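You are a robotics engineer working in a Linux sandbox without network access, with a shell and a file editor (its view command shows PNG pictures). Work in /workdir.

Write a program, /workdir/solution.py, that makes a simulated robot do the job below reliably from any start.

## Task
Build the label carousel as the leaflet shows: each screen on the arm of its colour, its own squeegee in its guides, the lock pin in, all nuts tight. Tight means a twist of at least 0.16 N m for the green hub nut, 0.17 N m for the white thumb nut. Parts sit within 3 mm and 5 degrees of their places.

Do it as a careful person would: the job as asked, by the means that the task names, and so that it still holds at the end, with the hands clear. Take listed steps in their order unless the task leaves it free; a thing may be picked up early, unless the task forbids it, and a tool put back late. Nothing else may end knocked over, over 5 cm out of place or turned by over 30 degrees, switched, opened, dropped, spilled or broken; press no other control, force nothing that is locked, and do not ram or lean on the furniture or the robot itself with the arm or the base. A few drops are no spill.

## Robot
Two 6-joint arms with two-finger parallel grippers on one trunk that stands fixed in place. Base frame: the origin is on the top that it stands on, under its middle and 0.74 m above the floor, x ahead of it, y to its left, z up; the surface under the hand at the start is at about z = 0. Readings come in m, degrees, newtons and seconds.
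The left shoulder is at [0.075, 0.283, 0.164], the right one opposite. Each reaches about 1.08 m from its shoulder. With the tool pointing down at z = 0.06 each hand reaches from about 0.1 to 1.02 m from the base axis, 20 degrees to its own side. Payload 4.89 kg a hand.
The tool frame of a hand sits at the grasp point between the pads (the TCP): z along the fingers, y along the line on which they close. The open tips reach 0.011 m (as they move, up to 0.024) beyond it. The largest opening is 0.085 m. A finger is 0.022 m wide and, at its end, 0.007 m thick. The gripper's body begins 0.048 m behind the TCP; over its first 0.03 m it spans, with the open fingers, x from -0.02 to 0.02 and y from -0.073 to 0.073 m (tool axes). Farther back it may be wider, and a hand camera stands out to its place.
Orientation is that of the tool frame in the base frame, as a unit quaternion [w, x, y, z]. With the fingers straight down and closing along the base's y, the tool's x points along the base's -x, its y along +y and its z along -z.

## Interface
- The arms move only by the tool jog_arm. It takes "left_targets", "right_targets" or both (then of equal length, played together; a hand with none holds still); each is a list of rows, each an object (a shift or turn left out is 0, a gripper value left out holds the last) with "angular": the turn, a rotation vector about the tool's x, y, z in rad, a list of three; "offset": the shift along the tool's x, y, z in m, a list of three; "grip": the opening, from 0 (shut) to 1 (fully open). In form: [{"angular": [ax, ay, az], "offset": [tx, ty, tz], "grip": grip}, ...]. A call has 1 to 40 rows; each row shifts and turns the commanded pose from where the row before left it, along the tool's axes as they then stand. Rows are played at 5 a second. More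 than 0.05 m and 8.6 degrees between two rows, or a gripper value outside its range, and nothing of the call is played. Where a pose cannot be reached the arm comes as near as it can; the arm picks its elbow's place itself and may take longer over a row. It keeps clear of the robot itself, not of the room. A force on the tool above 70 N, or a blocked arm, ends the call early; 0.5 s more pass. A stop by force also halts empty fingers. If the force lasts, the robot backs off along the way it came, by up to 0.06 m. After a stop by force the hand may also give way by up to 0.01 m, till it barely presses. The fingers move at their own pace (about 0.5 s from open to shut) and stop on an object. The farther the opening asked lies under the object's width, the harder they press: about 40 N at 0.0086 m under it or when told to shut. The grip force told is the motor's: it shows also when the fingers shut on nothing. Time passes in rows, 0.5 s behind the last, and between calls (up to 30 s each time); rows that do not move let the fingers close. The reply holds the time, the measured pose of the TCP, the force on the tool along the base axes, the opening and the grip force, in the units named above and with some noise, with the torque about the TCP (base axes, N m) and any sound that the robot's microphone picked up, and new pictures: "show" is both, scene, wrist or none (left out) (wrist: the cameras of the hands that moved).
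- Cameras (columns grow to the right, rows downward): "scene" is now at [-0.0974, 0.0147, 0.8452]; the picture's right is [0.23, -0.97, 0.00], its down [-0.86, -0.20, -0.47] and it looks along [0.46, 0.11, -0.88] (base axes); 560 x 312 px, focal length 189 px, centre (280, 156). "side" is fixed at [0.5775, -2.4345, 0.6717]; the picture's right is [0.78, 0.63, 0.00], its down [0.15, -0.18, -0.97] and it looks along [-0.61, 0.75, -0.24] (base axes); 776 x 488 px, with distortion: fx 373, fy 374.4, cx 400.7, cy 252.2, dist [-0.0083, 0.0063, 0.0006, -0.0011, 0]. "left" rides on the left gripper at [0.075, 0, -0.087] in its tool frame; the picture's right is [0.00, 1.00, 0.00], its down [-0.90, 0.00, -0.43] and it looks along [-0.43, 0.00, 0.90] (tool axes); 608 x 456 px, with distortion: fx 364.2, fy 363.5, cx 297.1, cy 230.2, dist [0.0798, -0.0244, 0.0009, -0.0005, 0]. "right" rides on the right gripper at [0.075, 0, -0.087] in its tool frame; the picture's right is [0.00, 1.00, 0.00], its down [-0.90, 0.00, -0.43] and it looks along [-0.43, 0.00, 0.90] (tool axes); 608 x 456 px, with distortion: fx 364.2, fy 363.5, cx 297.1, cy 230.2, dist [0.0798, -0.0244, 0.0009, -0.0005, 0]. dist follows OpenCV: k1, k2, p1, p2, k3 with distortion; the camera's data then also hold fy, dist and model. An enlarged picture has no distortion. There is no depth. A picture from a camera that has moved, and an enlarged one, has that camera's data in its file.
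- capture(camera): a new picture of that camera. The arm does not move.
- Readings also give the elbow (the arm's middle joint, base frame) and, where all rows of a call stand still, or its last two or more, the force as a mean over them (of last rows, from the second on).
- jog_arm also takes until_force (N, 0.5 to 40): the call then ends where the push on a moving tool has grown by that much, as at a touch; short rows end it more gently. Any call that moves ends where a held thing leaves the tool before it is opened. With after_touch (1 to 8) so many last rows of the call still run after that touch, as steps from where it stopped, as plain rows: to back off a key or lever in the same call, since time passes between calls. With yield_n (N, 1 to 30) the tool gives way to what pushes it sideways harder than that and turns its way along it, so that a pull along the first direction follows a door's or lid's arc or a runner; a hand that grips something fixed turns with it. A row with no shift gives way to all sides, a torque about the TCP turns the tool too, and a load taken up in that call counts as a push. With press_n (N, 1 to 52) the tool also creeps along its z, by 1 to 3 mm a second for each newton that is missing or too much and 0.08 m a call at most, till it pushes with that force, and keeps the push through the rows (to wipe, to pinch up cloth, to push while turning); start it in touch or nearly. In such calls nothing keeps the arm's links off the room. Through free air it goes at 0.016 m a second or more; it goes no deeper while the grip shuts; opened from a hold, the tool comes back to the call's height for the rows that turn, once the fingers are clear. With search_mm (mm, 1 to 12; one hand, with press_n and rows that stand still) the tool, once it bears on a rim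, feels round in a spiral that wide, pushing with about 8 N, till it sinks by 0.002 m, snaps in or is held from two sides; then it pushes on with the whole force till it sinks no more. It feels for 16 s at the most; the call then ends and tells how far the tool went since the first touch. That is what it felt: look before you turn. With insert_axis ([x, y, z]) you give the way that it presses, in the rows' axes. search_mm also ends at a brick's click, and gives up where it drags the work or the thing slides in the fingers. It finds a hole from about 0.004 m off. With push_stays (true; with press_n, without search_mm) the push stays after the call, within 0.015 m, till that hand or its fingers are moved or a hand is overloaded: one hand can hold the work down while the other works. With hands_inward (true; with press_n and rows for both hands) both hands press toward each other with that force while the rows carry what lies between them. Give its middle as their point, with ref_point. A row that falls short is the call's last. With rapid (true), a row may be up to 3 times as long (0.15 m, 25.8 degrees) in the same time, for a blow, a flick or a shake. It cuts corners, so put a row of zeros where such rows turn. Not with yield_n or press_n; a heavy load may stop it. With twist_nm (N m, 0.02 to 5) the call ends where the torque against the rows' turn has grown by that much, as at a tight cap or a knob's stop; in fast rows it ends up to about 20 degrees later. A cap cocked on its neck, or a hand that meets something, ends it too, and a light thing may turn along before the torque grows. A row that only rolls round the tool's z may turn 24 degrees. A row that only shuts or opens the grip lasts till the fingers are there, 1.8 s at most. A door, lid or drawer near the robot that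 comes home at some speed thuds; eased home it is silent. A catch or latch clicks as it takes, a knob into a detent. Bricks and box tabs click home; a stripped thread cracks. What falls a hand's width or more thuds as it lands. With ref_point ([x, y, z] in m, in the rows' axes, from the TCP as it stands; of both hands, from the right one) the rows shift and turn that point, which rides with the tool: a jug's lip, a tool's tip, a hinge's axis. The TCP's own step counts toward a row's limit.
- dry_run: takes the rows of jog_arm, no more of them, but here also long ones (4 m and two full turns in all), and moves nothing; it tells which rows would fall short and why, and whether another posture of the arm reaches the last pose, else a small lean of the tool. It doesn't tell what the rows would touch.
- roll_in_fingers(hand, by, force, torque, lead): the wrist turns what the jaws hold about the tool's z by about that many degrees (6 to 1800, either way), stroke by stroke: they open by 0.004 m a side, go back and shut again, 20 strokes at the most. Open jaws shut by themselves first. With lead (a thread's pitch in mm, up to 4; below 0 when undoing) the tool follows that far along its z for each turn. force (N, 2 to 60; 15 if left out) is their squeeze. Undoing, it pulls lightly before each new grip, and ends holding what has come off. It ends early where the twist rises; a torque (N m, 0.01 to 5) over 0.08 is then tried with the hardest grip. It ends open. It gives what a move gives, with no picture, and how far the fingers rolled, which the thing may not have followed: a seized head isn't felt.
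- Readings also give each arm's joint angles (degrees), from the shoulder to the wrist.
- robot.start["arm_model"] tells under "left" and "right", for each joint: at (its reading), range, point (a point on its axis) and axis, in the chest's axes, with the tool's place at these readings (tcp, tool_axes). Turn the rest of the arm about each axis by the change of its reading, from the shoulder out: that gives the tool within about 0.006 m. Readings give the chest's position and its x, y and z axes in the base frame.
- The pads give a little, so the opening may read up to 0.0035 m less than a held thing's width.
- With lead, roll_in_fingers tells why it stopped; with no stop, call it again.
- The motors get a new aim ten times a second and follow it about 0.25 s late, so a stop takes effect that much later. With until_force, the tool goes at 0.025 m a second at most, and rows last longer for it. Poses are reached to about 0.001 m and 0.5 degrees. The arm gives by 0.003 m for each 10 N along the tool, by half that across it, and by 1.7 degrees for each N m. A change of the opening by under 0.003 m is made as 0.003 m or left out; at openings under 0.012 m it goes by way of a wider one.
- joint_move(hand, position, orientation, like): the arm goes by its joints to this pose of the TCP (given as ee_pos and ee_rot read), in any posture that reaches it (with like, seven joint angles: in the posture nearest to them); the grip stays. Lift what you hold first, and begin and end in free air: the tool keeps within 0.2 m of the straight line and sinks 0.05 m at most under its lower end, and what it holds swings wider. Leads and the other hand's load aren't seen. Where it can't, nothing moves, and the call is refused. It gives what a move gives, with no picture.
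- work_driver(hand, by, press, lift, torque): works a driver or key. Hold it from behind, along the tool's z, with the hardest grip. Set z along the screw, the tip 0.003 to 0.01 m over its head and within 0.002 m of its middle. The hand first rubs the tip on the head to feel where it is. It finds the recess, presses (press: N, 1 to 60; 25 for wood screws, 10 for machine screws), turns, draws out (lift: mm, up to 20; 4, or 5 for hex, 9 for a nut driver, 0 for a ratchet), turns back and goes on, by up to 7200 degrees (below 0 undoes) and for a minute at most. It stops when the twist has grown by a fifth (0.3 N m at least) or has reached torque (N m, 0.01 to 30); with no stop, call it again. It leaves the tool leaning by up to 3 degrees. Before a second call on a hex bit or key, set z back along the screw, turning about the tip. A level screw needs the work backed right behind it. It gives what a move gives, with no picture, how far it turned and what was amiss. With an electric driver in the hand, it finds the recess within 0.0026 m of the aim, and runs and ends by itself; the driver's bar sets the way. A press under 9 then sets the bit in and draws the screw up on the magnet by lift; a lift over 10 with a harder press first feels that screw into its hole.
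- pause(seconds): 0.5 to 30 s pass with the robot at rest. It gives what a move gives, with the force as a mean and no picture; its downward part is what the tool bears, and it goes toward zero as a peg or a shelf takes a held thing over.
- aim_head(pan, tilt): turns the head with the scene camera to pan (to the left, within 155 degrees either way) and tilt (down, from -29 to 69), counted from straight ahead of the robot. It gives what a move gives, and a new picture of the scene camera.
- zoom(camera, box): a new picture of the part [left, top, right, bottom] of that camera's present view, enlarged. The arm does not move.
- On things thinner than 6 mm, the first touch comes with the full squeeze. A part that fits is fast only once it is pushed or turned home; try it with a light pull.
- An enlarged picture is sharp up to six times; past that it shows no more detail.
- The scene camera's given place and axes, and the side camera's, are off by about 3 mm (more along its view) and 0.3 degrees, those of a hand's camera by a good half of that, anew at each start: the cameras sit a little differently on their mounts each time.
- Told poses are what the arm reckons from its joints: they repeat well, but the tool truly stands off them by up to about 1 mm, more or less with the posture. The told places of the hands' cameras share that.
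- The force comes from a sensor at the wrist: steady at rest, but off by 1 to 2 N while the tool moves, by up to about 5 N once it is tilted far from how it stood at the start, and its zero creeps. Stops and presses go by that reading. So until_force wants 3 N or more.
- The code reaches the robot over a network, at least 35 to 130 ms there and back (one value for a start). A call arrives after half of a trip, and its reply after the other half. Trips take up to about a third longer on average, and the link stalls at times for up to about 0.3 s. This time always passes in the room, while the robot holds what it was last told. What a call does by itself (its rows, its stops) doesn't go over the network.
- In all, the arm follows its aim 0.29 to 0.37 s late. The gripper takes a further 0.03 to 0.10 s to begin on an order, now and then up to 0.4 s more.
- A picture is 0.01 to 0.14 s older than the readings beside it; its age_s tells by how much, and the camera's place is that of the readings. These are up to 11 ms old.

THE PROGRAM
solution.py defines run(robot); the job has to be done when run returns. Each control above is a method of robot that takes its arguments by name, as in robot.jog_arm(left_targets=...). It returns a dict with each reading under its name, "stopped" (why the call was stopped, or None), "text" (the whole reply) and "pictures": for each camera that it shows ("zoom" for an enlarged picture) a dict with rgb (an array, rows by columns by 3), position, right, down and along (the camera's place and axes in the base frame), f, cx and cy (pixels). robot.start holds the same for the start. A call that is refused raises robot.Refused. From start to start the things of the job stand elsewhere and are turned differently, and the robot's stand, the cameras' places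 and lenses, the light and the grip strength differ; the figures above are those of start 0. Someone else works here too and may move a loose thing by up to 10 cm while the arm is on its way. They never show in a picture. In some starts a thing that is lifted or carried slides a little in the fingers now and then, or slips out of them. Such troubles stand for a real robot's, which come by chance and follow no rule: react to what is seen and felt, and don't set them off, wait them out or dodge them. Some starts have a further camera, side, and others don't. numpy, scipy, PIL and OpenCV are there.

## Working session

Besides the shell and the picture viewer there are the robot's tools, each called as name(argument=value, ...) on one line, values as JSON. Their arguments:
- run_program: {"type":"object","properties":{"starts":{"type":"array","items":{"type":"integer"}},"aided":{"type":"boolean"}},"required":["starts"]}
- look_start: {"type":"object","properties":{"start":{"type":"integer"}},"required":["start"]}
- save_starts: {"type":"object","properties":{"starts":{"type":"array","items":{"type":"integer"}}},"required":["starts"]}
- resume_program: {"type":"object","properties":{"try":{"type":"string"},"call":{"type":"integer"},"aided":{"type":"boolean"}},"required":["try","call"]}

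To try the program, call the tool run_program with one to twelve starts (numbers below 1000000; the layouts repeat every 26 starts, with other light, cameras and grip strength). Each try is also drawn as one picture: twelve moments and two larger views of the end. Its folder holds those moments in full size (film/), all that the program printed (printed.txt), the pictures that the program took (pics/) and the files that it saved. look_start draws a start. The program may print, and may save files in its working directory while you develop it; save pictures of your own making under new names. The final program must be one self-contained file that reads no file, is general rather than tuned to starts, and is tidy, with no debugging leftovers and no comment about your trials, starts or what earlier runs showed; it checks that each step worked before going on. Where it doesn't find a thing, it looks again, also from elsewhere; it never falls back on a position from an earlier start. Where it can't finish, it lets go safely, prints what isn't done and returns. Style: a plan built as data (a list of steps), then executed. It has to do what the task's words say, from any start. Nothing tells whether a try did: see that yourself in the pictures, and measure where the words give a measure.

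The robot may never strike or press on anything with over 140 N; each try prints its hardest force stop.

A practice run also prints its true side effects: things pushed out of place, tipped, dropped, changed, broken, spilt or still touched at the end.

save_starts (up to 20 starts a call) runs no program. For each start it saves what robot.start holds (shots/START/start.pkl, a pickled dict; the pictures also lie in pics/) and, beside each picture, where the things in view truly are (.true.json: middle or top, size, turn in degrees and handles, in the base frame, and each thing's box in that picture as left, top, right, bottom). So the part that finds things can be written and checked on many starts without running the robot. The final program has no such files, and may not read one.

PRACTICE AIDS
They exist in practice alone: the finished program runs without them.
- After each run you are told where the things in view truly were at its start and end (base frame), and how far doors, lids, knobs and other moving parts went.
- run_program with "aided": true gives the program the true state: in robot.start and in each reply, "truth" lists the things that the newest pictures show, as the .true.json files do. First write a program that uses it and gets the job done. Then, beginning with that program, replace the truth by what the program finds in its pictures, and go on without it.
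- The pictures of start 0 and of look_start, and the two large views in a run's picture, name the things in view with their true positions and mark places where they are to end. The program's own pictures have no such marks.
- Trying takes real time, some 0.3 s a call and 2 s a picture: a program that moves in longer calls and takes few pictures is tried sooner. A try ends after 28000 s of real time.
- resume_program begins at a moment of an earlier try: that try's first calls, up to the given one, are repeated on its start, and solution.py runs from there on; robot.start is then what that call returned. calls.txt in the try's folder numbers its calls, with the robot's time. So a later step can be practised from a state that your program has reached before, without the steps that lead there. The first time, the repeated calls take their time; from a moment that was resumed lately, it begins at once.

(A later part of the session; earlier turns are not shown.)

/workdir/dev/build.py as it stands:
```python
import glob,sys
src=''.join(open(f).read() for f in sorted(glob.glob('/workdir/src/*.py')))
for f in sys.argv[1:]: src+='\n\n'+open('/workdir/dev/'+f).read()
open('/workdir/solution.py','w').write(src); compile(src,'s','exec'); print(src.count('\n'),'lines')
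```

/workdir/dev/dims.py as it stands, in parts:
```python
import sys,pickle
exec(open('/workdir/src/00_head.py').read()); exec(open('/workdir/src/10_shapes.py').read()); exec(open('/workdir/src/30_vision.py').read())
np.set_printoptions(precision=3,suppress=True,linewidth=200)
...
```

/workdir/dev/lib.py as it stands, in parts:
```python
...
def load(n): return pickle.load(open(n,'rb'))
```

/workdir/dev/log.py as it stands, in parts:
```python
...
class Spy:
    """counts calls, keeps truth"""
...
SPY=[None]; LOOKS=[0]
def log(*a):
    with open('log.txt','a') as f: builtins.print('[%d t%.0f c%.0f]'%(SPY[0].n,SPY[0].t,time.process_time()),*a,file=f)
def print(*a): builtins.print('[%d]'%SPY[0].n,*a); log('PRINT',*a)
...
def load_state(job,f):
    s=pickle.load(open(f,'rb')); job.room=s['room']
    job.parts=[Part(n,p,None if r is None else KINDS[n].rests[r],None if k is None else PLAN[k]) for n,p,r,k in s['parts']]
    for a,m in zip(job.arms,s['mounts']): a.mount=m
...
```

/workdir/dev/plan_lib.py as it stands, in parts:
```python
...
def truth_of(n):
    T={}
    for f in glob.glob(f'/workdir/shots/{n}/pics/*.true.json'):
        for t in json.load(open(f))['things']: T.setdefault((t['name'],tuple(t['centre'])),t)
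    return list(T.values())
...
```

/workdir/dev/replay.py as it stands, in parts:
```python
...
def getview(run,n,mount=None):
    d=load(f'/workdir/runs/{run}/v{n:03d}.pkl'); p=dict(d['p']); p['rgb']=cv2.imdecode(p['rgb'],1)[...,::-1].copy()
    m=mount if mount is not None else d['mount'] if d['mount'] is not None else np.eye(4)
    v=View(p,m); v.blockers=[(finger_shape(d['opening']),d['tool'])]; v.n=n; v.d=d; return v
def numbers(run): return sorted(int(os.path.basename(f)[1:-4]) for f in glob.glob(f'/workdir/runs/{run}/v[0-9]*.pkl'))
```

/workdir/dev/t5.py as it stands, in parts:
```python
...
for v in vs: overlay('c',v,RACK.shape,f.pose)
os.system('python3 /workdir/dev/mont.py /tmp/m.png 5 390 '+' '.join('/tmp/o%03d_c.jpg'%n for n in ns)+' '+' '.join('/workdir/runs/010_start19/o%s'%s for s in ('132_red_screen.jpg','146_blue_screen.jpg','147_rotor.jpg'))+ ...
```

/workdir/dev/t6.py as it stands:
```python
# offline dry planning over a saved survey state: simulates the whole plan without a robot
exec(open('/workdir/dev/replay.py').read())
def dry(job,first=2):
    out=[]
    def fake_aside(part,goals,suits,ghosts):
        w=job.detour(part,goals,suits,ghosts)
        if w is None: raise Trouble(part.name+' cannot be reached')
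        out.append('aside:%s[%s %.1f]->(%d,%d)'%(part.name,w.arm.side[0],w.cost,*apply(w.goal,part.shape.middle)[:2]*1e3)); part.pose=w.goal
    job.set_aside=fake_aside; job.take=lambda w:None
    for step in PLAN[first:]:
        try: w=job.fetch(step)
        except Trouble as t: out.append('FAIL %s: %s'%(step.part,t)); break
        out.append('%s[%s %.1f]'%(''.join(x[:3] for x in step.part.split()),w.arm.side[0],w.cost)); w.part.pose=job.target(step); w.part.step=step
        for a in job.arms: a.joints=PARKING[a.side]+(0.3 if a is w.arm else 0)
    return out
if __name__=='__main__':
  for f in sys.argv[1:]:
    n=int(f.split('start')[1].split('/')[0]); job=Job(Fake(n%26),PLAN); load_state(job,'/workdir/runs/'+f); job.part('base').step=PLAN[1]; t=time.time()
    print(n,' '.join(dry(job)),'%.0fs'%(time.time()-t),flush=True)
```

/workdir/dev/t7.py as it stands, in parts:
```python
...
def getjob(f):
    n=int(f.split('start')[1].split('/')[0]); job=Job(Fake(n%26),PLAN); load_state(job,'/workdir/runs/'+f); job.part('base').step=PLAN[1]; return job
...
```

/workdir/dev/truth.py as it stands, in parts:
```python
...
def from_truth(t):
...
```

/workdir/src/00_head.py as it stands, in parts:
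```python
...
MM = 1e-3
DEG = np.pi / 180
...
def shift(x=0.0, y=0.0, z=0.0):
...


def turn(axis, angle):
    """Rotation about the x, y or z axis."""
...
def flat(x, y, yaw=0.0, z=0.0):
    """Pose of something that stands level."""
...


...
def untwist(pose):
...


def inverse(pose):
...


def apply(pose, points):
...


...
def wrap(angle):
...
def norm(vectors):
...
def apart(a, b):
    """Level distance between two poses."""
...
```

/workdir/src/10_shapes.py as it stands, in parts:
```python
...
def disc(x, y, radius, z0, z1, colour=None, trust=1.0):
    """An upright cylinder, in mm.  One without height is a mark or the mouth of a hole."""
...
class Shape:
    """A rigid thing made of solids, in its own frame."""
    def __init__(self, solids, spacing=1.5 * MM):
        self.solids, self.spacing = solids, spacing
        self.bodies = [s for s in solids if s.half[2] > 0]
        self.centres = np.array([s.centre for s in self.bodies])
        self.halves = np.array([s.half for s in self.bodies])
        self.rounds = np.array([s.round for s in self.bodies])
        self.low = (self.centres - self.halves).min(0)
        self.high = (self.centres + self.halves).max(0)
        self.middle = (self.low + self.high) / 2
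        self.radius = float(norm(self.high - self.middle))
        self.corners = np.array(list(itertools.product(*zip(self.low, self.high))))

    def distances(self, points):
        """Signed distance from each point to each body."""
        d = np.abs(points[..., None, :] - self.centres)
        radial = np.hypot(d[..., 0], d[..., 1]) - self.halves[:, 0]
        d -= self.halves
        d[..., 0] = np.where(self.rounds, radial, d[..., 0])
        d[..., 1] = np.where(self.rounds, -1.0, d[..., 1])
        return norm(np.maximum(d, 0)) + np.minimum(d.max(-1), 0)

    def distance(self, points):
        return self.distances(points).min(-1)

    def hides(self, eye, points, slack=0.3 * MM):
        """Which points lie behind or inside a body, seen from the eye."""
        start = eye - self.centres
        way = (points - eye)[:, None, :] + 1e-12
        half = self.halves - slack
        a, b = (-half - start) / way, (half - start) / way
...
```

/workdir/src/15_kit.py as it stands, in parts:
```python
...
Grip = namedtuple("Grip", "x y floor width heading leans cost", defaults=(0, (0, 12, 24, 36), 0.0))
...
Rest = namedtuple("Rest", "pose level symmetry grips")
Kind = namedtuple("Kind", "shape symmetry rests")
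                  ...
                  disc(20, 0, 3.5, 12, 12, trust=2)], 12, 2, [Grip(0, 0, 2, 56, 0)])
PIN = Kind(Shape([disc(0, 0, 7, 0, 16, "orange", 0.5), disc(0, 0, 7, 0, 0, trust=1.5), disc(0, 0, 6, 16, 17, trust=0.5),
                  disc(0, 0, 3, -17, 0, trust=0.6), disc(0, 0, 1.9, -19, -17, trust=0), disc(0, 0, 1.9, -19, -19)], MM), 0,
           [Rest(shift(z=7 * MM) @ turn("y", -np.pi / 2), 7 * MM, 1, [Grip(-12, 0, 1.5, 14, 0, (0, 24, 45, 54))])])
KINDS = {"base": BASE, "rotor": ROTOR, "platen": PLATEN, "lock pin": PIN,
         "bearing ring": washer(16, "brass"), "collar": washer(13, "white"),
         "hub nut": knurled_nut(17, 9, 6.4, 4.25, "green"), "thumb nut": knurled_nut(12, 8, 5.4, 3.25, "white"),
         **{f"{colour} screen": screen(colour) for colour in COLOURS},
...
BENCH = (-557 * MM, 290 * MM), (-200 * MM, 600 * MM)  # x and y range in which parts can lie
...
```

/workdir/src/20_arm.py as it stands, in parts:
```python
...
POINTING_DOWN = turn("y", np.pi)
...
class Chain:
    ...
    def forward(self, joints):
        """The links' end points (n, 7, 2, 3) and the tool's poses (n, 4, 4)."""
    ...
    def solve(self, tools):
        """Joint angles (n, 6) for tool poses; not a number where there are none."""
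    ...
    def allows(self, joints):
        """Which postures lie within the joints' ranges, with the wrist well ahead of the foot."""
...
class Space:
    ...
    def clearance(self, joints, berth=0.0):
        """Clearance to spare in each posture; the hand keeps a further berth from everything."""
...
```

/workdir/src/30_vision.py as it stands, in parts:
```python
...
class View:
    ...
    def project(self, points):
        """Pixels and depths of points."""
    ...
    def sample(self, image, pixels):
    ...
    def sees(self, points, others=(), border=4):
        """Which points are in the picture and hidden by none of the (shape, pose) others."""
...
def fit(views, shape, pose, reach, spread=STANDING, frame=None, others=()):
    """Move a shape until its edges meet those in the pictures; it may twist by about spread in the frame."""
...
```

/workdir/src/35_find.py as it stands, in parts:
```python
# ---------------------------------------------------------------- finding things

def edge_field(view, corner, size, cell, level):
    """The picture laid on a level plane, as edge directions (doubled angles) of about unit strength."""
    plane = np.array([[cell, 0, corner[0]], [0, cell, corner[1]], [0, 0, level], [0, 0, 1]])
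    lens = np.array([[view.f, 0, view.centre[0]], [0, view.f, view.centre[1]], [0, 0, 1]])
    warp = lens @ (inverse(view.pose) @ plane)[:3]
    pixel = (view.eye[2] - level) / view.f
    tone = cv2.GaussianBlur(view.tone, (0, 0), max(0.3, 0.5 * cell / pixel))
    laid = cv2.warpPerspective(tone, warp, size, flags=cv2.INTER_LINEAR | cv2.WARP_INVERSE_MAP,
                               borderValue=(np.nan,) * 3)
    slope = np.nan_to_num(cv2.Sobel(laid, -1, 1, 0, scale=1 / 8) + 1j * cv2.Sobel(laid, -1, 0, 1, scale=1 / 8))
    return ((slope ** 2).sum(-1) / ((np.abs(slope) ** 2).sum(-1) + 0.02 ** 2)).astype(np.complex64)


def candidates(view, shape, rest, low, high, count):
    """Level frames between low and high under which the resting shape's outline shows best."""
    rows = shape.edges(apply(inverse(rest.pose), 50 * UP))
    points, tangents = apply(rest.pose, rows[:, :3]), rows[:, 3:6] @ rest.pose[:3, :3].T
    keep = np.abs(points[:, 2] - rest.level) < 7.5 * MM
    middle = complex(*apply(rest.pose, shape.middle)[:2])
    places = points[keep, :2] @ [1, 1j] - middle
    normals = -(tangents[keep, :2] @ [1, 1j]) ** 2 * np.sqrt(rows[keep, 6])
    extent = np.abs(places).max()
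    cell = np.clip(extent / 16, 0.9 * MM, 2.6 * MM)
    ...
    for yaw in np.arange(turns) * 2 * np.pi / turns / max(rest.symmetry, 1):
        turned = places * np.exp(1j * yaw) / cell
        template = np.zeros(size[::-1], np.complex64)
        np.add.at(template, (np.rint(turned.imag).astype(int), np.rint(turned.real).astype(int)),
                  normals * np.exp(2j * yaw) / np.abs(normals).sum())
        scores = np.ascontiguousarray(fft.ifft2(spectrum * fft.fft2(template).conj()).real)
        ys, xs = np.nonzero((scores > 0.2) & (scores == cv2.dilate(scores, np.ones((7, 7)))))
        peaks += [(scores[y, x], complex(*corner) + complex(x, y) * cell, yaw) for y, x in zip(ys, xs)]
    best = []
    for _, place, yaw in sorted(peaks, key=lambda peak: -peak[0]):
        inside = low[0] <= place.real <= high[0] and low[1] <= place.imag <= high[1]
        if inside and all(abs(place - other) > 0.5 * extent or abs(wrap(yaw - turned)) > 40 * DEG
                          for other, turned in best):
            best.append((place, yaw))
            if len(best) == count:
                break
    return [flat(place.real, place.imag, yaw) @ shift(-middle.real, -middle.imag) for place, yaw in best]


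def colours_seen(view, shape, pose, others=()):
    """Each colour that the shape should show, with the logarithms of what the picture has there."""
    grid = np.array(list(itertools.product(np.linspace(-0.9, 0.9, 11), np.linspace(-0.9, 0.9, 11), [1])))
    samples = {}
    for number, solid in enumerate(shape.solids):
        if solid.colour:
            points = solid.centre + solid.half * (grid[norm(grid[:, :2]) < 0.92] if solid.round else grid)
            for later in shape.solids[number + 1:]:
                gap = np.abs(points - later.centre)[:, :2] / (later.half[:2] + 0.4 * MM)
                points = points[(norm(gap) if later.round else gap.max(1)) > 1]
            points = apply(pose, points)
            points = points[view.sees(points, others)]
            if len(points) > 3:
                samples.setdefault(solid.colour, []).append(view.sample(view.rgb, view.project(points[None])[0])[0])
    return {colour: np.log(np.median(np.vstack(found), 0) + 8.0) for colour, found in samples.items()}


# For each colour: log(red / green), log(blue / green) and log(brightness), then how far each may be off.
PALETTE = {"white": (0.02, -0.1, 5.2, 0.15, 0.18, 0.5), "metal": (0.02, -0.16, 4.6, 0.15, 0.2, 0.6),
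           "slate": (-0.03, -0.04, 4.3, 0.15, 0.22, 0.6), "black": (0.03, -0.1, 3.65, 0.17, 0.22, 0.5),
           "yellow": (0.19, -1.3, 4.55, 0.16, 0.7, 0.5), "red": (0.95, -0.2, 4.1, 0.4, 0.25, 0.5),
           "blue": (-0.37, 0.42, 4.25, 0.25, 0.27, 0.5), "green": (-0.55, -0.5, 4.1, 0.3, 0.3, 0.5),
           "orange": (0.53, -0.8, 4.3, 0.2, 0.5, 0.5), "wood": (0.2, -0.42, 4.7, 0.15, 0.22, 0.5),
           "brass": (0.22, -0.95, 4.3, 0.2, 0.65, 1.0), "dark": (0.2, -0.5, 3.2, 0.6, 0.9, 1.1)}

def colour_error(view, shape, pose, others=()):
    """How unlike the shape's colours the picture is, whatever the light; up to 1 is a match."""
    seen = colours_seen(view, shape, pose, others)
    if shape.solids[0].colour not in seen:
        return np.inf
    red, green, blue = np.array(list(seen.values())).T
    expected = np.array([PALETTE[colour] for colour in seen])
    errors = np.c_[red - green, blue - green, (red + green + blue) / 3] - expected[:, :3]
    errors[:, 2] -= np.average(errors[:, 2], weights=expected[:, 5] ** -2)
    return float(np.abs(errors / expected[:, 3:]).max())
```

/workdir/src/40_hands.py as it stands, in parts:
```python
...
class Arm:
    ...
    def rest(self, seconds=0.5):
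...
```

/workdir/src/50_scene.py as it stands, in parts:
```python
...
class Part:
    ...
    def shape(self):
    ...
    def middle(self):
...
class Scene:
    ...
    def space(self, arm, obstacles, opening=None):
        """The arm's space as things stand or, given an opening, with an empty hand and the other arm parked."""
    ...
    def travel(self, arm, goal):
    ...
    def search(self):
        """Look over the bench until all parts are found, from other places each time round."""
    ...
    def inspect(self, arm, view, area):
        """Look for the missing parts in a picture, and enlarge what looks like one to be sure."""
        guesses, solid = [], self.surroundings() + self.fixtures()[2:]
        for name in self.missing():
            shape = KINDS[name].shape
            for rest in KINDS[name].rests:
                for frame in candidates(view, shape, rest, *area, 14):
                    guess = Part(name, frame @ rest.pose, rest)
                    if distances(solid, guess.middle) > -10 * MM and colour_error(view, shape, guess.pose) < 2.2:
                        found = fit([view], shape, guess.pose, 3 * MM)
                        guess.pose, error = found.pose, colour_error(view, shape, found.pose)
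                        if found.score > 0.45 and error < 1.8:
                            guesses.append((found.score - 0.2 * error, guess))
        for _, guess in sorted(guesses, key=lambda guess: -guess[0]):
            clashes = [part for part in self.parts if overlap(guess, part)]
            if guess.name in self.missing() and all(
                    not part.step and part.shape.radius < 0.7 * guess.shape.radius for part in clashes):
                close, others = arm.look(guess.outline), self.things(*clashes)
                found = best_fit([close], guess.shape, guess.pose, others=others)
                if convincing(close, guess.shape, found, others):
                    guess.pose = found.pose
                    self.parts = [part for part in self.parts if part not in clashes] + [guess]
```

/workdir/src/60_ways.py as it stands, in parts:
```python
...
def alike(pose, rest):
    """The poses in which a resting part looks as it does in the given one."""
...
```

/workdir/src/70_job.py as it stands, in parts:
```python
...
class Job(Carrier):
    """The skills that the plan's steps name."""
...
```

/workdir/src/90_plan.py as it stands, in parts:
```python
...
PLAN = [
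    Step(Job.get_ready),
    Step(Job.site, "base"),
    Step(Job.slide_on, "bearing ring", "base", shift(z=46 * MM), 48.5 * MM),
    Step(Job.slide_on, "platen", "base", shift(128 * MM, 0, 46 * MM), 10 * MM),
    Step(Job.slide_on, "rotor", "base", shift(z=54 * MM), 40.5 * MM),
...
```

```bash
cd /workdir; python - <<'E'
import re
p='src/35_find.py'; s=open(p).read()
s=s.replace('''            for later in shape.solids[number + 1:]:
                gap = np.abs(points - later.centre)[:, :2] / (later.half[:2] + 0.4 * MM)
                points = points[(norm(gap) if later.round else gap.max(1)) > 1]
''','''            for later in shape.solids[number + 1:]:
                if abs(later.centre[2] - later.half[2] - solid.centre[2] - solid.half[2]) < MM:  # it stands on this one
                    gap = np.abs(points - later.centre)[:, :2] / (later.half[:2] + 0.4 * MM)
                    points = points[(norm(gap) if later.round else gap.max(1)) > 1]
''')
open(p,'w').write(s)
p='src/15_kit.py'; s=open(p).read()
old=s[s.index('PIN = Kind('):s.index('KINDS = {')]
new='''PIN = Kind(
    Shape([disc(0, 0, 5, 4, 9, "orange", 0), disc(0, 0, 7, 0, 16, trust=0.5), disc(0, 0, 7, 0, 0, trust=1.5),
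           disc(0, 0, 6, 16, 17, trust=0.5), disc(0, 0, 3, -17, 0, trust=0.6), disc(0, 0, 1.9, -19, -17, trust=0),
           disc(0, 0, 1.9, -19, -19)], MM),
    0, [Rest(shift(z=7 * MM) @ turn("y", -np.pi / 2), 7 * MM, 1, [Grip(-12, 0, 1.5, 14, 0, (0, 24, 45, 54))])])
'''
s=s.replace(old,new); open(p,'w').write(s)
E
cat dev/lib.py dev/truth.py | head -80; for n in 29 35 37 42 33 41; do echo == $n; tail -n 12 runs/016_start$n/log.txt | cut -c1-330; done
```

```text
import glob,pickle,json,os,sys,time
for _f in sorted(glob.glob('/workdir/src/*.py')): exec(compile(open(_f).read(),_f,'exec'))
np.set_printoptions(precision=3,suppress=True,linewidth=200)
def load(n): return pickle.load(open(n,'rb'))
# truth -> my poses
NAMES={'carousel base':'base','four-armed rotor':'rotor','white platen':'platen','white collar':'collar','orange lock pin':'lock pin','green hub nut':'hub nut','white thumb nut':'thumb nut'}
def from_truth(t):
    n=t['name']; x,y,z=t['centre']; yaw=t.get('yaw',0)*DEG
    if 'leaflet' in n: return None,None
    k=NAMES.get(n) or ('bearing ring' if 'ring' in n else n.replace('small ',''))
    if k not in KINDS: return None,None
    z0=t['foot_top_z'][0]
    if k=='base': return k,flat(x,y,yaw-np.pi/2,z0)@shift(-0.061)
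    if k=='rotor': return k,flat(x,y,yaw-np.pi/2,z0)
    if 'screen' in k: return k,flat(x,y,yaw-np.pi/2,z0)@shift(-0.1045)
    if k=='platen': return k,flat(x,y,yaw+np.pi/2,z0)
    if 'squeegee' in k: return k,flat(x,y,yaw+np.pi/2,z0)
    if k=='lock pin' and t['tilt']>45: return k,flat(x,y,yaw-np.pi/2)@shift(0.002)@KINDS[k].rests[0].pose
    return k,flat(x,y,0,z0)
def undist(p):
    K=np.array([[p['f'],0,p['cx']],[0,p.get('fy',p['f']),p['cy']],[0,0,1]]); K2=K.copy(); K2[1,1]=p['f']
    q=dict(p); q['rgb']=cv2.undistort(p['rgb'],K,np.array(p['dist']),None,K2); return q
== 29
[49 t118 c45]   check collar (664.9 -2.5 0.0 yaw 0.0 lean 0.0) score 0.98 n 143 col 0.65 OK
[52 t128 c49]   check blue screen (525.6 298.8 -0.0 yaw 90.2 lean 0.0) score 0.93 n 486 col 0.84 OK
[55 t137 c51]   check thumb nut (129.4 161.3 -0.0 yaw 0.0 lean 0.0) score 0.95 n 128 col 0.64 OK
[153 t507 c118] PRINT Traceback (most recent call last):
  File "solution.py", line 1780, in run
    job.get_ready(None); job.search()
                         ~~~~~~~~~~^^
  File "solution.py", line 1149, in search
    raise Trouble("not to be seen: " + ", ".join(self.missing()))
<run_path>.Trouble: not to be seen: lock pin

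[153 t507 c118] STATE 0
== 35
    ~~~~~~~~~~~^^^^^^^^^^^^^^^^^^
  File "solution.py", line 1022, in travel
    self._travel(arm, goal)
    ~~~~~~~~~~~~^^^^^^^^^^^
  File "solution.py", line 1039, in _travel
    arm.reach(line(arm.pose, risen) + [risen] + arm.sweep(postures) + line(above, goal, STRIDE / 2))
    ~~~~~~~~~^^^^^^^^^^^^^^^^^^^^^^^^^^^^^^^^^^^^^^^^^^^^^^^^^^^^^^^^^^^^^^^^^^^^^^^^^^^^^^^^^^^^^^^
  File "solution.py", line 848, in reach
    raise Trouble(f"the {self.side} arm did not get where it was sent ({stopped or 'out of reach'})")
<run_path>.Trouble: the left arm did not get where it was sent (out of reach)

[76 t237 c70] STATE 0
== 37
    ~~~~~~~~~~~^^^^^^^^^^^^^^^^^^
  File "solution.py", line 1022, in travel
    self._travel(arm, goal)
    ~~~~~~~~~~~~^^^^^^^^^^^
  File "solution.py", line 1039, in _travel
    arm.reach(line(arm.pose, risen) + [risen] + arm.sweep(postures) + line(above, goal, STRIDE / 2))
    ~~~~~~~~~^^^^^^^^^^^^^^^^^^^^^^^^^^^^^^^^^^^^^^^^^^^^^^^^^^^^^^^^^^^^^^^^^^^^^^^^^^^^^^^^^^^^^^^
  File "solution.py", line 848, in reach
    raise Trouble(f"the {self.side} arm did not get where it was sent ({stopped or 'out of reach'})")
<run_path>.Trouble: the left arm did not get where it was sent (out of reach)

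[53 t136 c43] STATE 0
== 42
    ~~~~~~~~~~~^^^^^^^^^^^^^^^^^^
  File "solution.py", line 1022, in travel
    self._travel(arm, goal)
    ~~~~~~~~~~~~^^^^^^^^^^^
  File "solution.py", line 1039, in _travel
    arm.reach(line(arm.pose, risen) + [risen] + arm.sweep(postures) + line(above, goal, STRIDE / 2))
    ~~~~~~~~~^^^^^^^^^^^^^^^^^^^^^^^^^^^^^^^^^^^^^^^^^^^^^^^^^^^^^^^^^^^^^^^^^^^^^^^^^^^^^^^^^^^^^^^
  File "solution.py", line 848, in reach
    raise Trouble(f"the {self.side} arm did not get where it was sent ({stopped or 'out of reach'})")
<run_path>.Trouble: the right arm did not get where it was sent (out of reach)

[129 t342 c139] STATE 0
== 33
    ~~~~~~~~~~~~^^^^^^^^^^^
  File "solution.py", line 1035, in _travel
    risen, above = (self._clear_of(pose, near, far) for pose in (arm.pose, goal))
    ^^^^^^^^^^^^
  File "solution.py", line 1035, in <genexpr>
    risen, above = (self._clear_of(pose, near, far) for pose in (arm.pose, goal))
                    ~~~~~~~~~~~~~~^^^^^^^^^^^^^^^^^
  File "solution.py", line 1053, in _clear_of
    raise Trouble("there is no room for the hand")
<run_path>.Trouble: there is no room for the hand

[118 t378 c92] STATE 0
== 41
    ~~~~~~~~~~~~^^^^^^^^^^^
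  File "solution.py", line 1035, in _travel
    risen, above = (self._clear_of(pose, near, far) for pose in (arm.pose, goal))
    ^^^^^^^^^^^^
  File "solution.py", line 1035, in <genexpr>
    risen, above = (self._clear_of(pose, near, far) for pose in (arm.pose, goal))
                    ~~~~~~~~~~~~~~^^^^^^^^^^^^^^^^^
  File "solution.py", line 1053, in _clear_of
    raise Trouble("there is no room for the hand")
<run_path>.Trouble: there is no room for the hand

[118 t379 c93] STATE 0
```

```bash
cd /workdir; cat > dev/t8.py <<'E'
# offline: run inspect for the pin on the saved wide views of a survey
exec(open('/workdir/dev/t7.py').read().split("if __name__=='__main__':\n    job=getjob")[0])
for n in map(int,sys.argv[1:]):
    run='016_start%d'%n; job=getjob(run+'/state_0.pkl'); T=truth_of(n%26)
    tp=[from_truth(t)[1] for t in T if 'lock pin' in t['name'] and 'centre' in t]
    area=apply(job.room, [[*corner, 0] for corner in zip(*BENCH)])[:, :2]; res=[]
    for k in numbers(run)[10:40]:
        v=getview(run,k)
        if v.f>400: continue
        sh=PIN.shape; rest=PIN.rests[0]
        for frame in candidates(v,sh,rest,*area,14):
            g=frame@rest.pose
            if colour_error(v,sh,g)<2.2:
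                f=fit([v],sh,g,3*MM); e=colour_error(v,sh,f.pose)
                if f.score>0.45 and e<1.8: res.append((k,(f.pose[:2,3]*1e3).round().tolist(),round(f.score,2),round(e,2),'d%.0f'%(apart(f.pose,tp[0])*1e3) if tp else '?'))
    print(n,res[:8],len(res))
E
python dev/t8.py 29 31 33 35 36 37 38 41 42; for n in 35 37 42; do grep -h "     >" runs/016_start$n/log.txt | tail -n 2 | cut -c1-420; done
```

```text
29 [(48, [455.0, -47.0], np.float64(0.59), 1.01, '?'), (51, [399.0, 483.0], np.float64(0.53), 1.75, '?'), (51, [392.0, 476.0], np.float64(0.74), 1.78, '?'), (51, [408.0, 477.0], np.float64(0.68), 1.8, '?'), (57, [457.0, -49.0], np.float64(0.64), 0.85, '?'), (59, [171.0, 439.0], np.float64(0.66), 0.98, '?')] 6
31 [(27, [305.0, 462.0], np.float64(0.67), 0.73, 'd139'), (27, [351.0, -126.0], np.float64(0.6), 1.44, 'd467'), (27, [350.0, -87.0], np.float64(0.58), 1.59, 'd429'), (27, [303.0, 484.0], np.float64(0.54), 0.91, 'd160'), (27, [247.0, 462.0], np.float64(0.66), 0.95, 'd176'), (41, [458.0, 56.0], np.float64(0.7), 1.52, 'd297'), (41, [505.0, 34.0], np.float64(0.6), 1.62, 'd334'), (41, [490.0, -44.0], np.float64(0.65), 1.72, 'd401')] 53
33 [(27, [350.0, -67.0], np.float64(0.55), 1.34, 'd491'), (27, [501.0, 403.0], np.float64(0.82), 0.42, 'd3'), (27, [343.0, 575.0], np.float64(0.48), 1.63, 'd236'), (27, [349.0, 14.0], np.float64(0.52), 1.69, 'd415'), (43, [460.0, 54.0], np.float64(0.77), 1.14, 'd348'), (43, [483.0, -92.0], np.float64(0.72), 1.53, 'd493'), (43, [461.0, 56.0], np.float64(0.73), 1.44, 'd346'), (43, [482.0, -54.0], np.float64(0.72), 1.5, 'd455')] 40
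35 [(27, [305.0, 413.0], np.float64(0.63), 1.2, 'd130'), (27, [246.0, 413.0], np.float64(0.64), 1.44, 'd182'), (27, [348.0, -138.0], np.float64(0.54), 1.59, 'd486'), (27, [306.0, 435.0], np.float64(0.53), 1.28, 'd142'), (40, [489.0, -92.0], np.float64(0.58), 1.56, 'd442'), (40, [455.0, -96.0], np.float64(0.65), 1.13, 'd442'), (52, [681.0, 202.0], np.float64(0.52), 1.58, 'd302'), (52, [456.0, -97.0], np.float64(0.57), 0.75, 'd443')] 15
36 [(27, [633.0, 352.0], np.float64(0.71), 1.52, 'd196'), (27, [389.0, 698.0], np.float64(0.54), 1.7, 'd233'), (43, [483.0, 21.0], np.float64(0.73), 1.38, 'd471'), (43, [352.0, 6.0], np.float64(0.76), 1.78, 'd507'), (43, [352.0, 21.0], np.float64(0.8), 1.78, 'd492'), (43, [483.0, 6.0], np.float64(0.7), 1.36, 'd486'), (53, [600.0, 377.0], np.float64(0.56), 1.78, 'd155'), (53, [495.0, 273.0], np.float64(0.69), 1.3, 'd219')] 10
37 [(28, [479.0, 185.0], np.float64(0.58), 1.75, 'd168'), (28, [289.0, -108.0], np.float64(0.58), 1.58, 'd511'), (28, [353.0, -63.0], np.float64(0.71), 1.31, 'd444'), (28, [353.0, -103.0], np.float64(0.66), 1.05, 'd481'), (28, [351.0, -24.0], np.float64(0.65), 1.53, 'd408'), (28, [484.0, 242.0], np.float64(0.54), 1.71, 'd113'), (45, [489.0, 56.0], np.float64(0.62), 1.53, 'd295'), (45, [475.0, -15.0], np.float64(0.75), 1.47, 'd367')] 10
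38 [(29, [386.0, 58.0], np.float64(0.68), 1.77, 'd223'), (29, [484.0, -107.0], np.float64(0.68), 1.53, 'd364'), (41, [376.0, 490.0], np.float64(0.67), 1.77, 'd258'), (47, [484.0, -120.0], np.float64(0.71), 1.65, 'd377'), (47, [391.0, 47.0], np.float64(0.54), 1.39, 'd231'), (47, [485.0, -198.0], np.float64(0.68), 1.59, 'd455'), (47, [467.0, -43.0], np.float64(0.62), 1.38, 'd300'), (52, [230.0, 384.0], np.float64(0.55), 1.78, 'd286')] 20
41 [(27, [352.0, -24.0], np.float64(0.69), 1.44, 'd681'), (27, [299.0, 564.0], np.float64(0.65), 0.95, 'd235'), (27, [378.0, 604.0], np.float64(0.53), 1.64, 'd148'), (41, [461.0, 54.0], np.float64(0.67), 1.7, 'd584'), (41, [484.0, -39.0], np.float64(0.73), 1.47, 'd675'), (41, [484.0, -77.0], np.float64(0.81), 1.44, 'd713'), (47, [378.0, 590.0], np.float64(0.65), 1.69, 'd152'), (50, [477.0, -19.0], np.float64(0.66), 1.53, 'd655')] 25
42 [(29, [246.0, 408.0], np.float64(0.8), 0.34, '?'), (29, [647.0, 193.0], np.float64(0.57), 1.43, '?'), (29, [353.0, -37.0], np.float64(0.56), 1.74, '?'), (48, [467.0, 7.0], np.float64(0.56), 1.71, '?'), (48, [483.0, -147.0], np.float64(0.69), 1.69, '?'), (48, [712.0, 170.0], np.float64(0.48), 1.35, '?'), (48, [483.0, -70.0], np.float64(0.68), 1.46, '?'), (53, [351.0, -54.0], np.float64(0.68), 1.69, '?')] 13
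[76 t237 c70]      > jog_arm {} left hand out of reach, approached as far as the arm can: row 20 (row 20: the arm would meet the other arm; short by 0.004 m and 0.0 degrees)
[52 t135 c43]      > jog_arm {} left hand out of reach, approached as far as the arm can: row 27 (row 27: the arm would meet the robot's body; short by 0.021 m and 5.0 degrees)
[53 t136 c43]      > jog_arm {} left hand out of reach, approached as far as the arm can: row 1 (row 1: the arm would meet the robot's body; short by 0.02 m and 5.0 degrees)
[128 t339 c139]      > jog_arm {} right hand out of reach, approached as far as the arm can: row 6 (row 6: the arm would meet the robot's body; short by 0.015 m and 7.0 degrees)
```

```bash
cd /workdir; cat > dev/t8.py <<'E'
# offline: run inspect for the pin on the saved wide views of a survey
exec(open('/workdir/dev/t7.py').read().split("if __name__=='__main__':\n    job=getjob")[0])
for n in map(int,sys.argv[1:]):
    run='016_start%d'%n; job=getjob(run+'/state_0.pkl'); T=truth_of(n%26)
    tp=[from_truth(t)[1] for t in T if 'lock pin' in t['name'] and 'centre' in t]
    if not tp: print(n,'no truth'); continue
    area=apply(job.room, [[*corner, 0] for corner in zip(*BENCH)])[:, :2]; res=[]
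    for k in numbers(run)[10:]:
        v=getview(run,k)
        if v.f>400 or not v.sees(tp[0][None,:3,3],border=20)[0]: continue
        sh=PIN.shape; rest=PIN.rests[0]
        c=[f@rest.pose for f in candidates(v,sh,rest,*area,200)]
        r=[i for i,g in enumerate(c) if apart(g,tp[0])<0.005 and abs(wrap(np.arctan2(g[1,2],g[0,2])-np.arctan2(tp[0][1,2],tp[0][0,2])))<0.5]
        f=fit([v],sh,tp[0],3*MM)
        res.append('%d:rank%s s%.2f c%.2f'%(k,r[:1],f.score,colour_error(v,sh,f.pose)))
    print(n,(tp[0][:2,3]*1e3).round(),' | '.join(res[:9]))
E
python dev/t8.py 29 31 33 35 36 37 38 41 42
```

```text
29 no truth
31 [374. 341.] 27:rank[] s0.51 cinf | 44:rank[] s0.39 c0.40 | 51:rank[] s0.45 c1.39 | 57:rank[] s0.41 cinf | 65:rank[] s0.37 c0.21 | 72:rank[] s0.35 c1.65 | 76:rank[] s0.40 c0.30 | 87:rank[] s0.41 c1.98 | 90:rank[] s0.44 c2.12
33 [500. 400.] 27:rank[7] s0.80 c0.42 | 43:rank[] s0.84 c0.39 | 49:rank[] s0.87 c0.43 | 53:rank[12] s0.77 c0.43 | 63:rank[25] s0.73 c0.26 | 71:rank[0] s0.77 c0.36 | 86:rank[1] s0.76 c0.40 | 103:rank[60] s0.82 c0.26
35 [415. 344.] 27:rank[22] s0.59 c0.36 | 43:rank[99] s0.88 c0.21 | 52:rank[] s0.46 c0.12 | 59:rank[71] s0.66 c0.38 | 61:rank[111] s0.56 c0.49 | 64:rank[] s0.64 c0.27 | 70:rank[3] s0.72 c0.23 | 75:rank[] s0.56 c0.41
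36 [496. 492.] 27:rank[] s0.64 c2.61 | 53:rank[] s0.62 c2.70 | 56:rank[] s0.64 c2.84 | 64:rank[] s0.73 c2.70 | 75:rank[] s0.62 c2.80 | 77:rank[] s0.63 c2.65 | 92:rank[] s0.70 c2.65 | 109:rank[] s0.63 c2.75 | 126:rank[] s0.66 c2.55
37 [516. 350.] 28:rank[80] s0.85 c0.63 | 45:rank[128] s0.85 c0.46 | 49:rank[7] s0.33 c0.29
38 [487. 257.] 41:rank[23] s0.43 c0.19 | 55:rank[] s0.88 c0.40 | 61:rank[22] s0.43 c0.23 | 71:rank[10] s0.78 c0.25 | 77:rank[20] s0.77 c0.23 | 81:rank[7] s0.70 c0.56 | 95:rank[11] s0.78 c0.24 | 106:rank[16] s0.74 c0.14 | 123:rank[20] s0.76 c0.17
41 [523. 635.] 47:rank[] s0.52 c0.53 | 54:rank[10] s0.68 c0.52 | 64:rank[] s0.49 c0.54 | 70:rank[] s0.56 c0.48 | 72:rank[23] s0.52 c0.53 | 87:rank[18] s0.43 c0.53 | 103:rank[0] s0.45 c0.56 | 115:rank[] s0.74 c0.57
42 no truth
```

```bash
cd /workdir; cat > /tmp/a.py <<'E'
exec(open('/workdir/dev/t7.py').read().split("if __name__=='__main__':\n    job=getjob")[0])
ims=[]
for n,k in ((31,44),(31,65),(36,53),(36,64),(41,54),(41,115),(33,43),(38,55)):
    run='016_start%d'%n; T=truth_of(n%26); t=[t for t in T if 'lock pin' in t['name'] and 'centre' in t][0]; tp=from_truth(t)[1]
    v=getview(run,k); c=v.project(tp[:3,3])[0].astype(int); im=np.pad(v.rgb[...,::-1],((40,40),(40,40),(0,0)))[c[1]:c[1]+80,c[0]:c[0]+80]
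    im=cv2.resize(im,None,fx=4,fy=4,interpolation=cv2.INTER_CUBIC)
    for p in (apply(tp,[0,0,17e-3]),apply(tp,[0,0,-19e-3])):
        q=(v.project(p)[0]-c+40+0.5)*4; cv2.circle(im,tuple(q.astype(int).tolist()),3,(255,0,255),-1)
    cv2.putText(im,'%d/%d'%(n,k),(5,20),0,0.7,(255,255,255),2); ims.append(im); print(n,t['centre'],t.get('yaw'),t.get('tilt'))
cv2.imwrite('/tmp/m.png',np.vstack([np.hstack(ims[:4]),np.hstack(ims[4:])]))
E
python /tmp/a.py
```

```text
31 [0.376, 0.342, 0.007] -56.0 90
31 [0.376, 0.342, 0.007] -56.0 90
36 [0.494, 0.493, 0.007] 53.0 90
36 [0.494, 0.493, 0.007] 53.0 90
41 [0.523, 0.637, 0.007] -9.0 90
41 [0.523, 0.637, 0.007] -9.0 90
33 [0.501, 0.402, 0.007] -17.0 90
38 [0.487, 0.259, 0.007] -9.0 90
```

View /tmp/m.png

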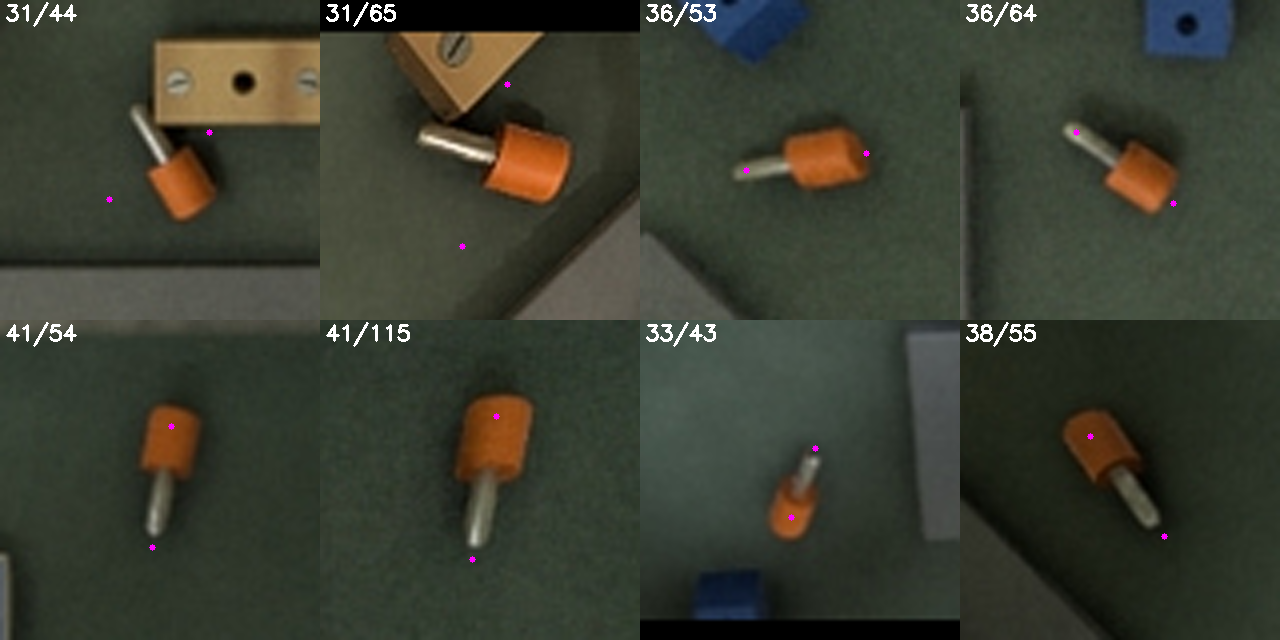

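```bash
cd /workdir; python - <<'E'
p='src/10_shapes.py'; s=open(p).read()
s=s.replace('''        self.corners = np.array(list(itertools.product(*zip(self.low, self.high))))

''','''        self.corners = np.array(list(itertools.product(*zip(self.low, self.high))))
        self.paint = {}  # for each colour, points on the top faces that show it
        for number, solid in enumerate(solids):
            if solid.colour:
                earlier = self.paint.get(solid.colour, np.zeros((0, 3)))
                self.paint[solid.colour] = np.vstack([earlier, self._open_face(solid, solids[number + 1:])])

    @staticmethod
    def _open_face(solid, others):
        """Points on a solid's top that none of the others stands on."""
        grid = np.array(list(itertools.product(np.linspace(-0.9, 0.9, 11), np.linspace(-0.9, 0.9, 11), [1])))
        points = solid.centre + solid.half * (grid[norm(grid[:, :2]) < 0.92] if solid.round else grid)
        for other in others:
            if abs(other.centre[2] - other.half[2] - solid.centre[2] - solid.half[2]) < MM:
                gap = np.abs(points - other.centre)[:, :2] / (other.half[:2] + 0.4 * MM)
                points = points[(norm(gap) if other.round else gap.max(1)) > 1]
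        return points

''')
open(p,'w').write(s)
p='src/35_find.py'; s=open(p).read()
s='''# ---------------------------------------------------------------- finding things

'''+s[s.index('# For each colour: log(red'):s.index('def colour_error')]+'''def tints(samples):
    """The colour of picture samples (..., samples, 3) in the terms of the palette."""
    red, green, blue = np.moveaxis(np.log(np.median(samples, -2) + 8.0), -1, 0)
    return np.stack([red - green, blue - green, (red + green + blue) / 3], -1)


def colour_error(view, shape, pose, others=()):
    """How unlike the shape's colours the picture is, whatever the light; up to 1 is a match."""
    seen = {}
    for colour, points in shape.paint.items():
        points = apply(pose, points)
        points = points[view.sees(points, others)]
        if len(points) > 3:
            seen[colour] = tints(view.sample(view.rgb, view.project(points[None])[0])[0])
    if shape.solids[0].colour not in seen:
        return np.inf
    expected = np.array([PALETTE[colour] for colour in seen])
    errors = np.array(list(seen.values())) - expected[:, :3]
    errors[:, 2] -= np.average(errors[:, 2], weights=expected[:, 5] ** -2)
    return float(np.abs(errors / expected[:, 3:]).max())


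def hue_errors(view, shape, poses):
    """How unlike the shape's first colour the picture is, for each of many poses."""
    colour = shape.solids[0].colour
    points, expected = shape.paint[colour], np.array(PALETTE[colour])
    points = points[::len(points) // 15 + 1] @ poses[:, :3, :3].transpose(0, 2, 1) + poses[:, None, :3, 3]
    return np.abs((tints(view.sample(view.rgb, view.project(points)[0])) - expected[:3]) / expected[3:])[:, :2].max(1)


'''+s[s.index('def edge_field'):s.index('def colours_seen')]
old=s[s.index('    best = []\n    for _, place'):]
new='''    peaks = sorted((peak for peak in peaks if low[0] <= peak[1].real <= high[0] and low[1] <= peak[1].imag <= high[1]),
                   key=lambda peak: -peak[0])[:3000]
    if not peaks:
        return []
    centred = shift(-middle.real, -middle.imag) @ rest.pose
    poses = np.array([flat(place.real, place.imag, yaw) @ centred for _, place, yaw in peaks])
    best = []
    for i in np.argsort(0.15 * np.maximum(hue_errors(view, shape, poses), 0.8) - [peak[0] for peak in peaks]):
        if len(best) < count and all(abs(peaks[i][1] - peaks[k][1]) > 0.5 * extent
                                     or abs(wrap(peaks[i][2] - peaks[k][2])) > 40 * DEG for k in best):
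            best.append(i)
    return poses[best]


'''
s=s.replace(old,new).replace('"""Level frames between low and high under which the resting shape\'s outline shows best."""','"""The poses between low and high in which the resting shape\'s outline and colour show best."""')
open(p,'w').write(s)
p='src/50_scene.py'; s=open(p).read()
s=s.replace('''                for frame in candidates(view, shape, rest, *area, 14):
                    guess = Part(name, frame @ rest.pose, rest)
''','''                for pose in candidates(view, shape, rest, *area, 14):
                    guess = Part(name, pose, rest)
''')
open(p,'w').write(s)
E
cat > dev/t8.py <<'E'
# offline: rank of the true pose among the candidates, for all kinds, in the saved wide views; completes the states with the pin
exec(open('/workdir/dev/t7.py').read().split("if __name__=='__main__':\n    job=getjob")[0])
from collections import defaultdict
R=defaultdict(list)
for n in map(int,sys.argv[1:]):
    run='016_start%d'%n; job=getjob(run+'/state_0.pkl'); T=truth_of(n%26)
    area=apply(job.room, [[*corner, 0] for corner in zip(*BENCH)])[:, :2]
    views=[v for v in (getview(run,k) for k in numbers(run)[10:]) if v.f<400][:8]
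    if not any(p.name=='lock pin' for p in job.parts):
        best=None
        for v in views:
            for g in candidates(v,PIN.shape,PIN.rests[0],*area,4):
                f=fit(views,PIN.shape,g,3*MM); e=colour_error(v,PIN.shape,f.pose)
                if e<0.9 and (best is None or f.count*f.score>best.count*best.score): best=f
        print(n,'pin',(best.pose[:3,3]*1e3).round(),best.score,[t['centre'] for t in T if 'lock pin' in t['name']][:1])
        s=load('/workdir/runs/%s/state_0.pkl'%run); s['parts'].append(('lock pin',best.pose,0,None)); pickle.dump(s,open('/workdir/runs/%s/state_1.pkl'%run,'wb'))
        job.parts.append(Part('lock pin',best.pose,PIN.rests[0]))
    for v in views[:5]:
        for name in {p.name for p in job.parts if 'squee' not in p.name}:
            ps=[p for p in job.parts if p.name==name and v.sees(apply(p.pose,p.shape.corners),border=5).all()]
            if not ps: continue
            c=candidates(v,ps[0].shape,ps[0].rest,*area,60)
            for p in ps:
                r=[i for i,g in enumerate(c) if min(norm(apply(g,p.shape.corners)-apply(a,p.shape.corners)).max() for a in alike(p.pose,p.rest))<0.009]
                R[name].append(r[0] if r else 99)
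for k,v in sorted(R.items()): print(k,sorted(v))
E
time python dev/t8.py 29 31 33 35 36 37 38 41 42
```

```text
29 pin [142. 237.   7.] 0.7238382680161837 []
31 pin [377. 342.   7.] 0.716834109298662 [[0.376, 0.342, 0.007]]
33 pin [501. 403.   7.] 0.8014870017239145 [[0.501, 0.402, 0.007]]
35 pin [412. 346.   7.] 0.7200018647160569 [[0.413, 0.345, 0.007]]
36 pin [495. 493.   7.] 0.7728211659331269 [[0.494, 0.493, 0.007]]
37 pin [517. 353.   7.] 0.8018459047809834 [[0.517, 0.351, 0.007]]
38 pin [487. 261.   7.] 0.8124848579146988 [[0.487, 0.259, 0.007]]
41 pin [524. 639.   7.] 0.7115759509037095 [[0.523, 0.637, 0.007]]
42 pin [246. 408.   7.] 0.8152818098290311 []
base [0, 1]
bearing ring [0, 0, 0, 0, 0, 0, 0, 0, 0, 0, 0, 0, 0, 0, 0, 0, 0, 0, 0, 0, 0]
black screen [0, 0, 0, 0, 0, 0, 0, 0, 0, 0, 0, 0]
blue screen [0, 0, 0, 0, 0, 0, 0]
collar [0, 0, 0, 0, 0, 0, 0, 0, 0, 0, 0, 0, 0, 0, 0, 0, 0, 2]
hub nut [0, 0, 0, 0, 0, 0, 0, 0, 0, 0, 0, 0, 0, 0, 0, 0, 0, 0, 0, 0]
lock pin [0, 0, 0, 0, 0, 0, 0, 0, 0, 0, 1, 1, 2, 3, 4, 4, 6, 13, 99]
platen [0, 0, 0, 0, 0, 0, 0, 0, 0, 0, 0, 0, 0, 0, 0, 0, 0]
red screen [0, 0, 0, 0, 0, 0, 0]
rotor [0, 0, 0, 1, 1, 2, 3, 3, 3]
thumb nut [0, 0, 0, 0, 0, 0, 0, 0, 0, 0, 0, 0, 0, 0, 0, 0, 0, 0, 0, 0, 0, 0, 0, 0, 0, 0, 0, 0, 0, 0, 1, 1, 1, 1, 1, 1, 1, 1, 1, 1, 1, 1, 1, 1, 1, 1, 1, 1, 1, 1, 1, 2, 2, 2, 2, 2, 2, 2, 2, 2, 2, 2, 2, 2, 2, 2, 2, 3, 3, 3, 3, 3, 3, 3, 4, 4, 4, 4, 6, 99]
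yellow screen [0, 0, 0, 0, 0, 0, 0, 0, 0, 0, 0, 0, 0, 0, 0]
real	5m56.450s
user	3m46.032s
sys	0m3.179s
```

```bash
cd /workdir
ls runs/016_start37 | grep -v "^o0\|^v0" ; tail -n 4 runs/016_start37/calls.txt | cut -c1-700; tail -n 3 runs/016_start42/calls.txt | cut -c1-500; python - <<'E'
import pickle
s=pickle.load(open('/workdir/shots/0/start.pkl','rb')); print(s['arm_model']['left']['range']); print(s['text'][:1500])
E
```

```text
calls.txt
film
film.png
log.txt
pics
printed.txt
solution.py
state_0.pkl
state_1.pkl
50 128.3 s zoom
51 128.7 s zoom
52 135.2 s jog_arm
53 136.1 s jog_arm
127 335.3 s zoom
128 339.0 s jog_arm
129 341.6 s jog_arm
[[-170.0, 170.0], [-95.0, 112.0], [0.0, 0.0], [2.0, 164.0], [-66.0, 273.0], [-170.0, 170.0], [-175.0, 175.0]]
t: 0.0
left_ee_pos: [0.5117, 0.3336, 0.259]
left_ee_rot: [0.0, 0.0, 1.0, 0.001]
left_ft_force: [0.0, 0.0, 0.0]
left_moment: [0.0, 0.0, 0.0]
left_opening: 0.0853
left_finger_force: 0.1
left_joint angles: [-6.1, -5.7, 0.0, 108.4, 102.6, 90.1, -6.1]
left_elbow: [0.019, 0.4092, 0.587]
right_ee_pos: [0.593, -0.1468, 0.3061]
right_ee_rot: [0.0, 0.0, 1.0, 0.0]
right_ft_force: [0.0, 0.0, 0.0]
right_moment: [0.0, 0.0, 0.0]
right_opening: 0.0853
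right_finger_force: 0.1
right_joint angles: [14.2, 12.7, 0.0, 81.8, 94.4, 90.0, 14.2]
right_elbow: [0.1491, -0.39, 0.5789]
chest position: [-0.0002, -0.0001, 0.164]
chest axes: [[1.0, 0.0, 0.0], [0.0, 1.0, 0.0], [0.0, 0.0, 1.0]]
head pan, tilt: [13.2, 62.0]
```

```bash
cd /workdir; cat > dev/x.py <<'E'
import re
def probe(robot,arm,qs):
    tools=arm.chain.forward(qs)[1]
    st=[untwist(inverse(a)@b).tolist() for a,b in zip([arm.pose,*tools],tools)]
    try: r=robot._r.dry_run(**{arm.side+'_targets':[{'offset':s[:3],'angular':s[3:]} for s in st]})
    except robot.Refused as e: return 'refused',str(e)
    m=re.search(r'row (\d+): ([^;)]*)',r['text'])
    return (int(m.group(1)),m.group(2),r['text']) if m else (None,'',r['text'])
def run(robot):
    robot=SPY[0]=Spy(robot); job=Job(robot,PLAN); load_state(job,'/workdir/runs/011_start0/state_0.pkl')
    rng=np.random.default_rng(1); out=[]
    for arm in job.arms:
        job.travel(arm,flat(0.45,0.15*(1 if arm.side=='left' else -1),0,0.35)@POINTING_DOWN)
        sp=job.space(arm,[]); sp.obstacles=sp.obstacles[:1]; q0=arm.joints.copy(); n=0
        while n<330:
            tool=flat(rng.uniform(-0.15,0.6),rng.uniform(-0.45,0.6),rng.uniform(-np.pi,np.pi),rng.uniform(0.02,0.45))@POINTING_DOWN@turn('y',rng.uniform(-40,40)*DEG)
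            q1=arm.chain.solve(tool)[0]
            if not arm.chain.allows(q1)[0]: continue
            qs=np.linspace(q0,q1,41)[1:]; c=sp.clearance(qs)
            if c.min()>=0.039 and rng.random()<0.8: continue
            n+=1; r=probe(robot,arm,qs)
            if n<3: builtins.print(r)
            if r[0] is None: out.append((arm.side,qs,None,'',job.other(arm).joints)); continue
            if r[0]=='refused': continue
            k=max(r[0]-2,0); q2=np.vstack([np.linspace(q0,qs[k],21)[1:],np.linspace(qs[k],qs[min(k+2,39)],21)[1:]]); r2=probe(robot,arm,q2)
            out.append((arm.side,q2,r2[0],r2[1],job.other(arm).joints) if isinstance(r2[0],int) else (arm.side,qs,r[0],r[1],job.other(arm).joints))
        pickle.dump(out,open('probe.pkl','wb'))
    builtins.print(Counter((o[0],o[3]) for o in out))
E
python dev/build.py log.py x.py
```

```text
1825 lines
```

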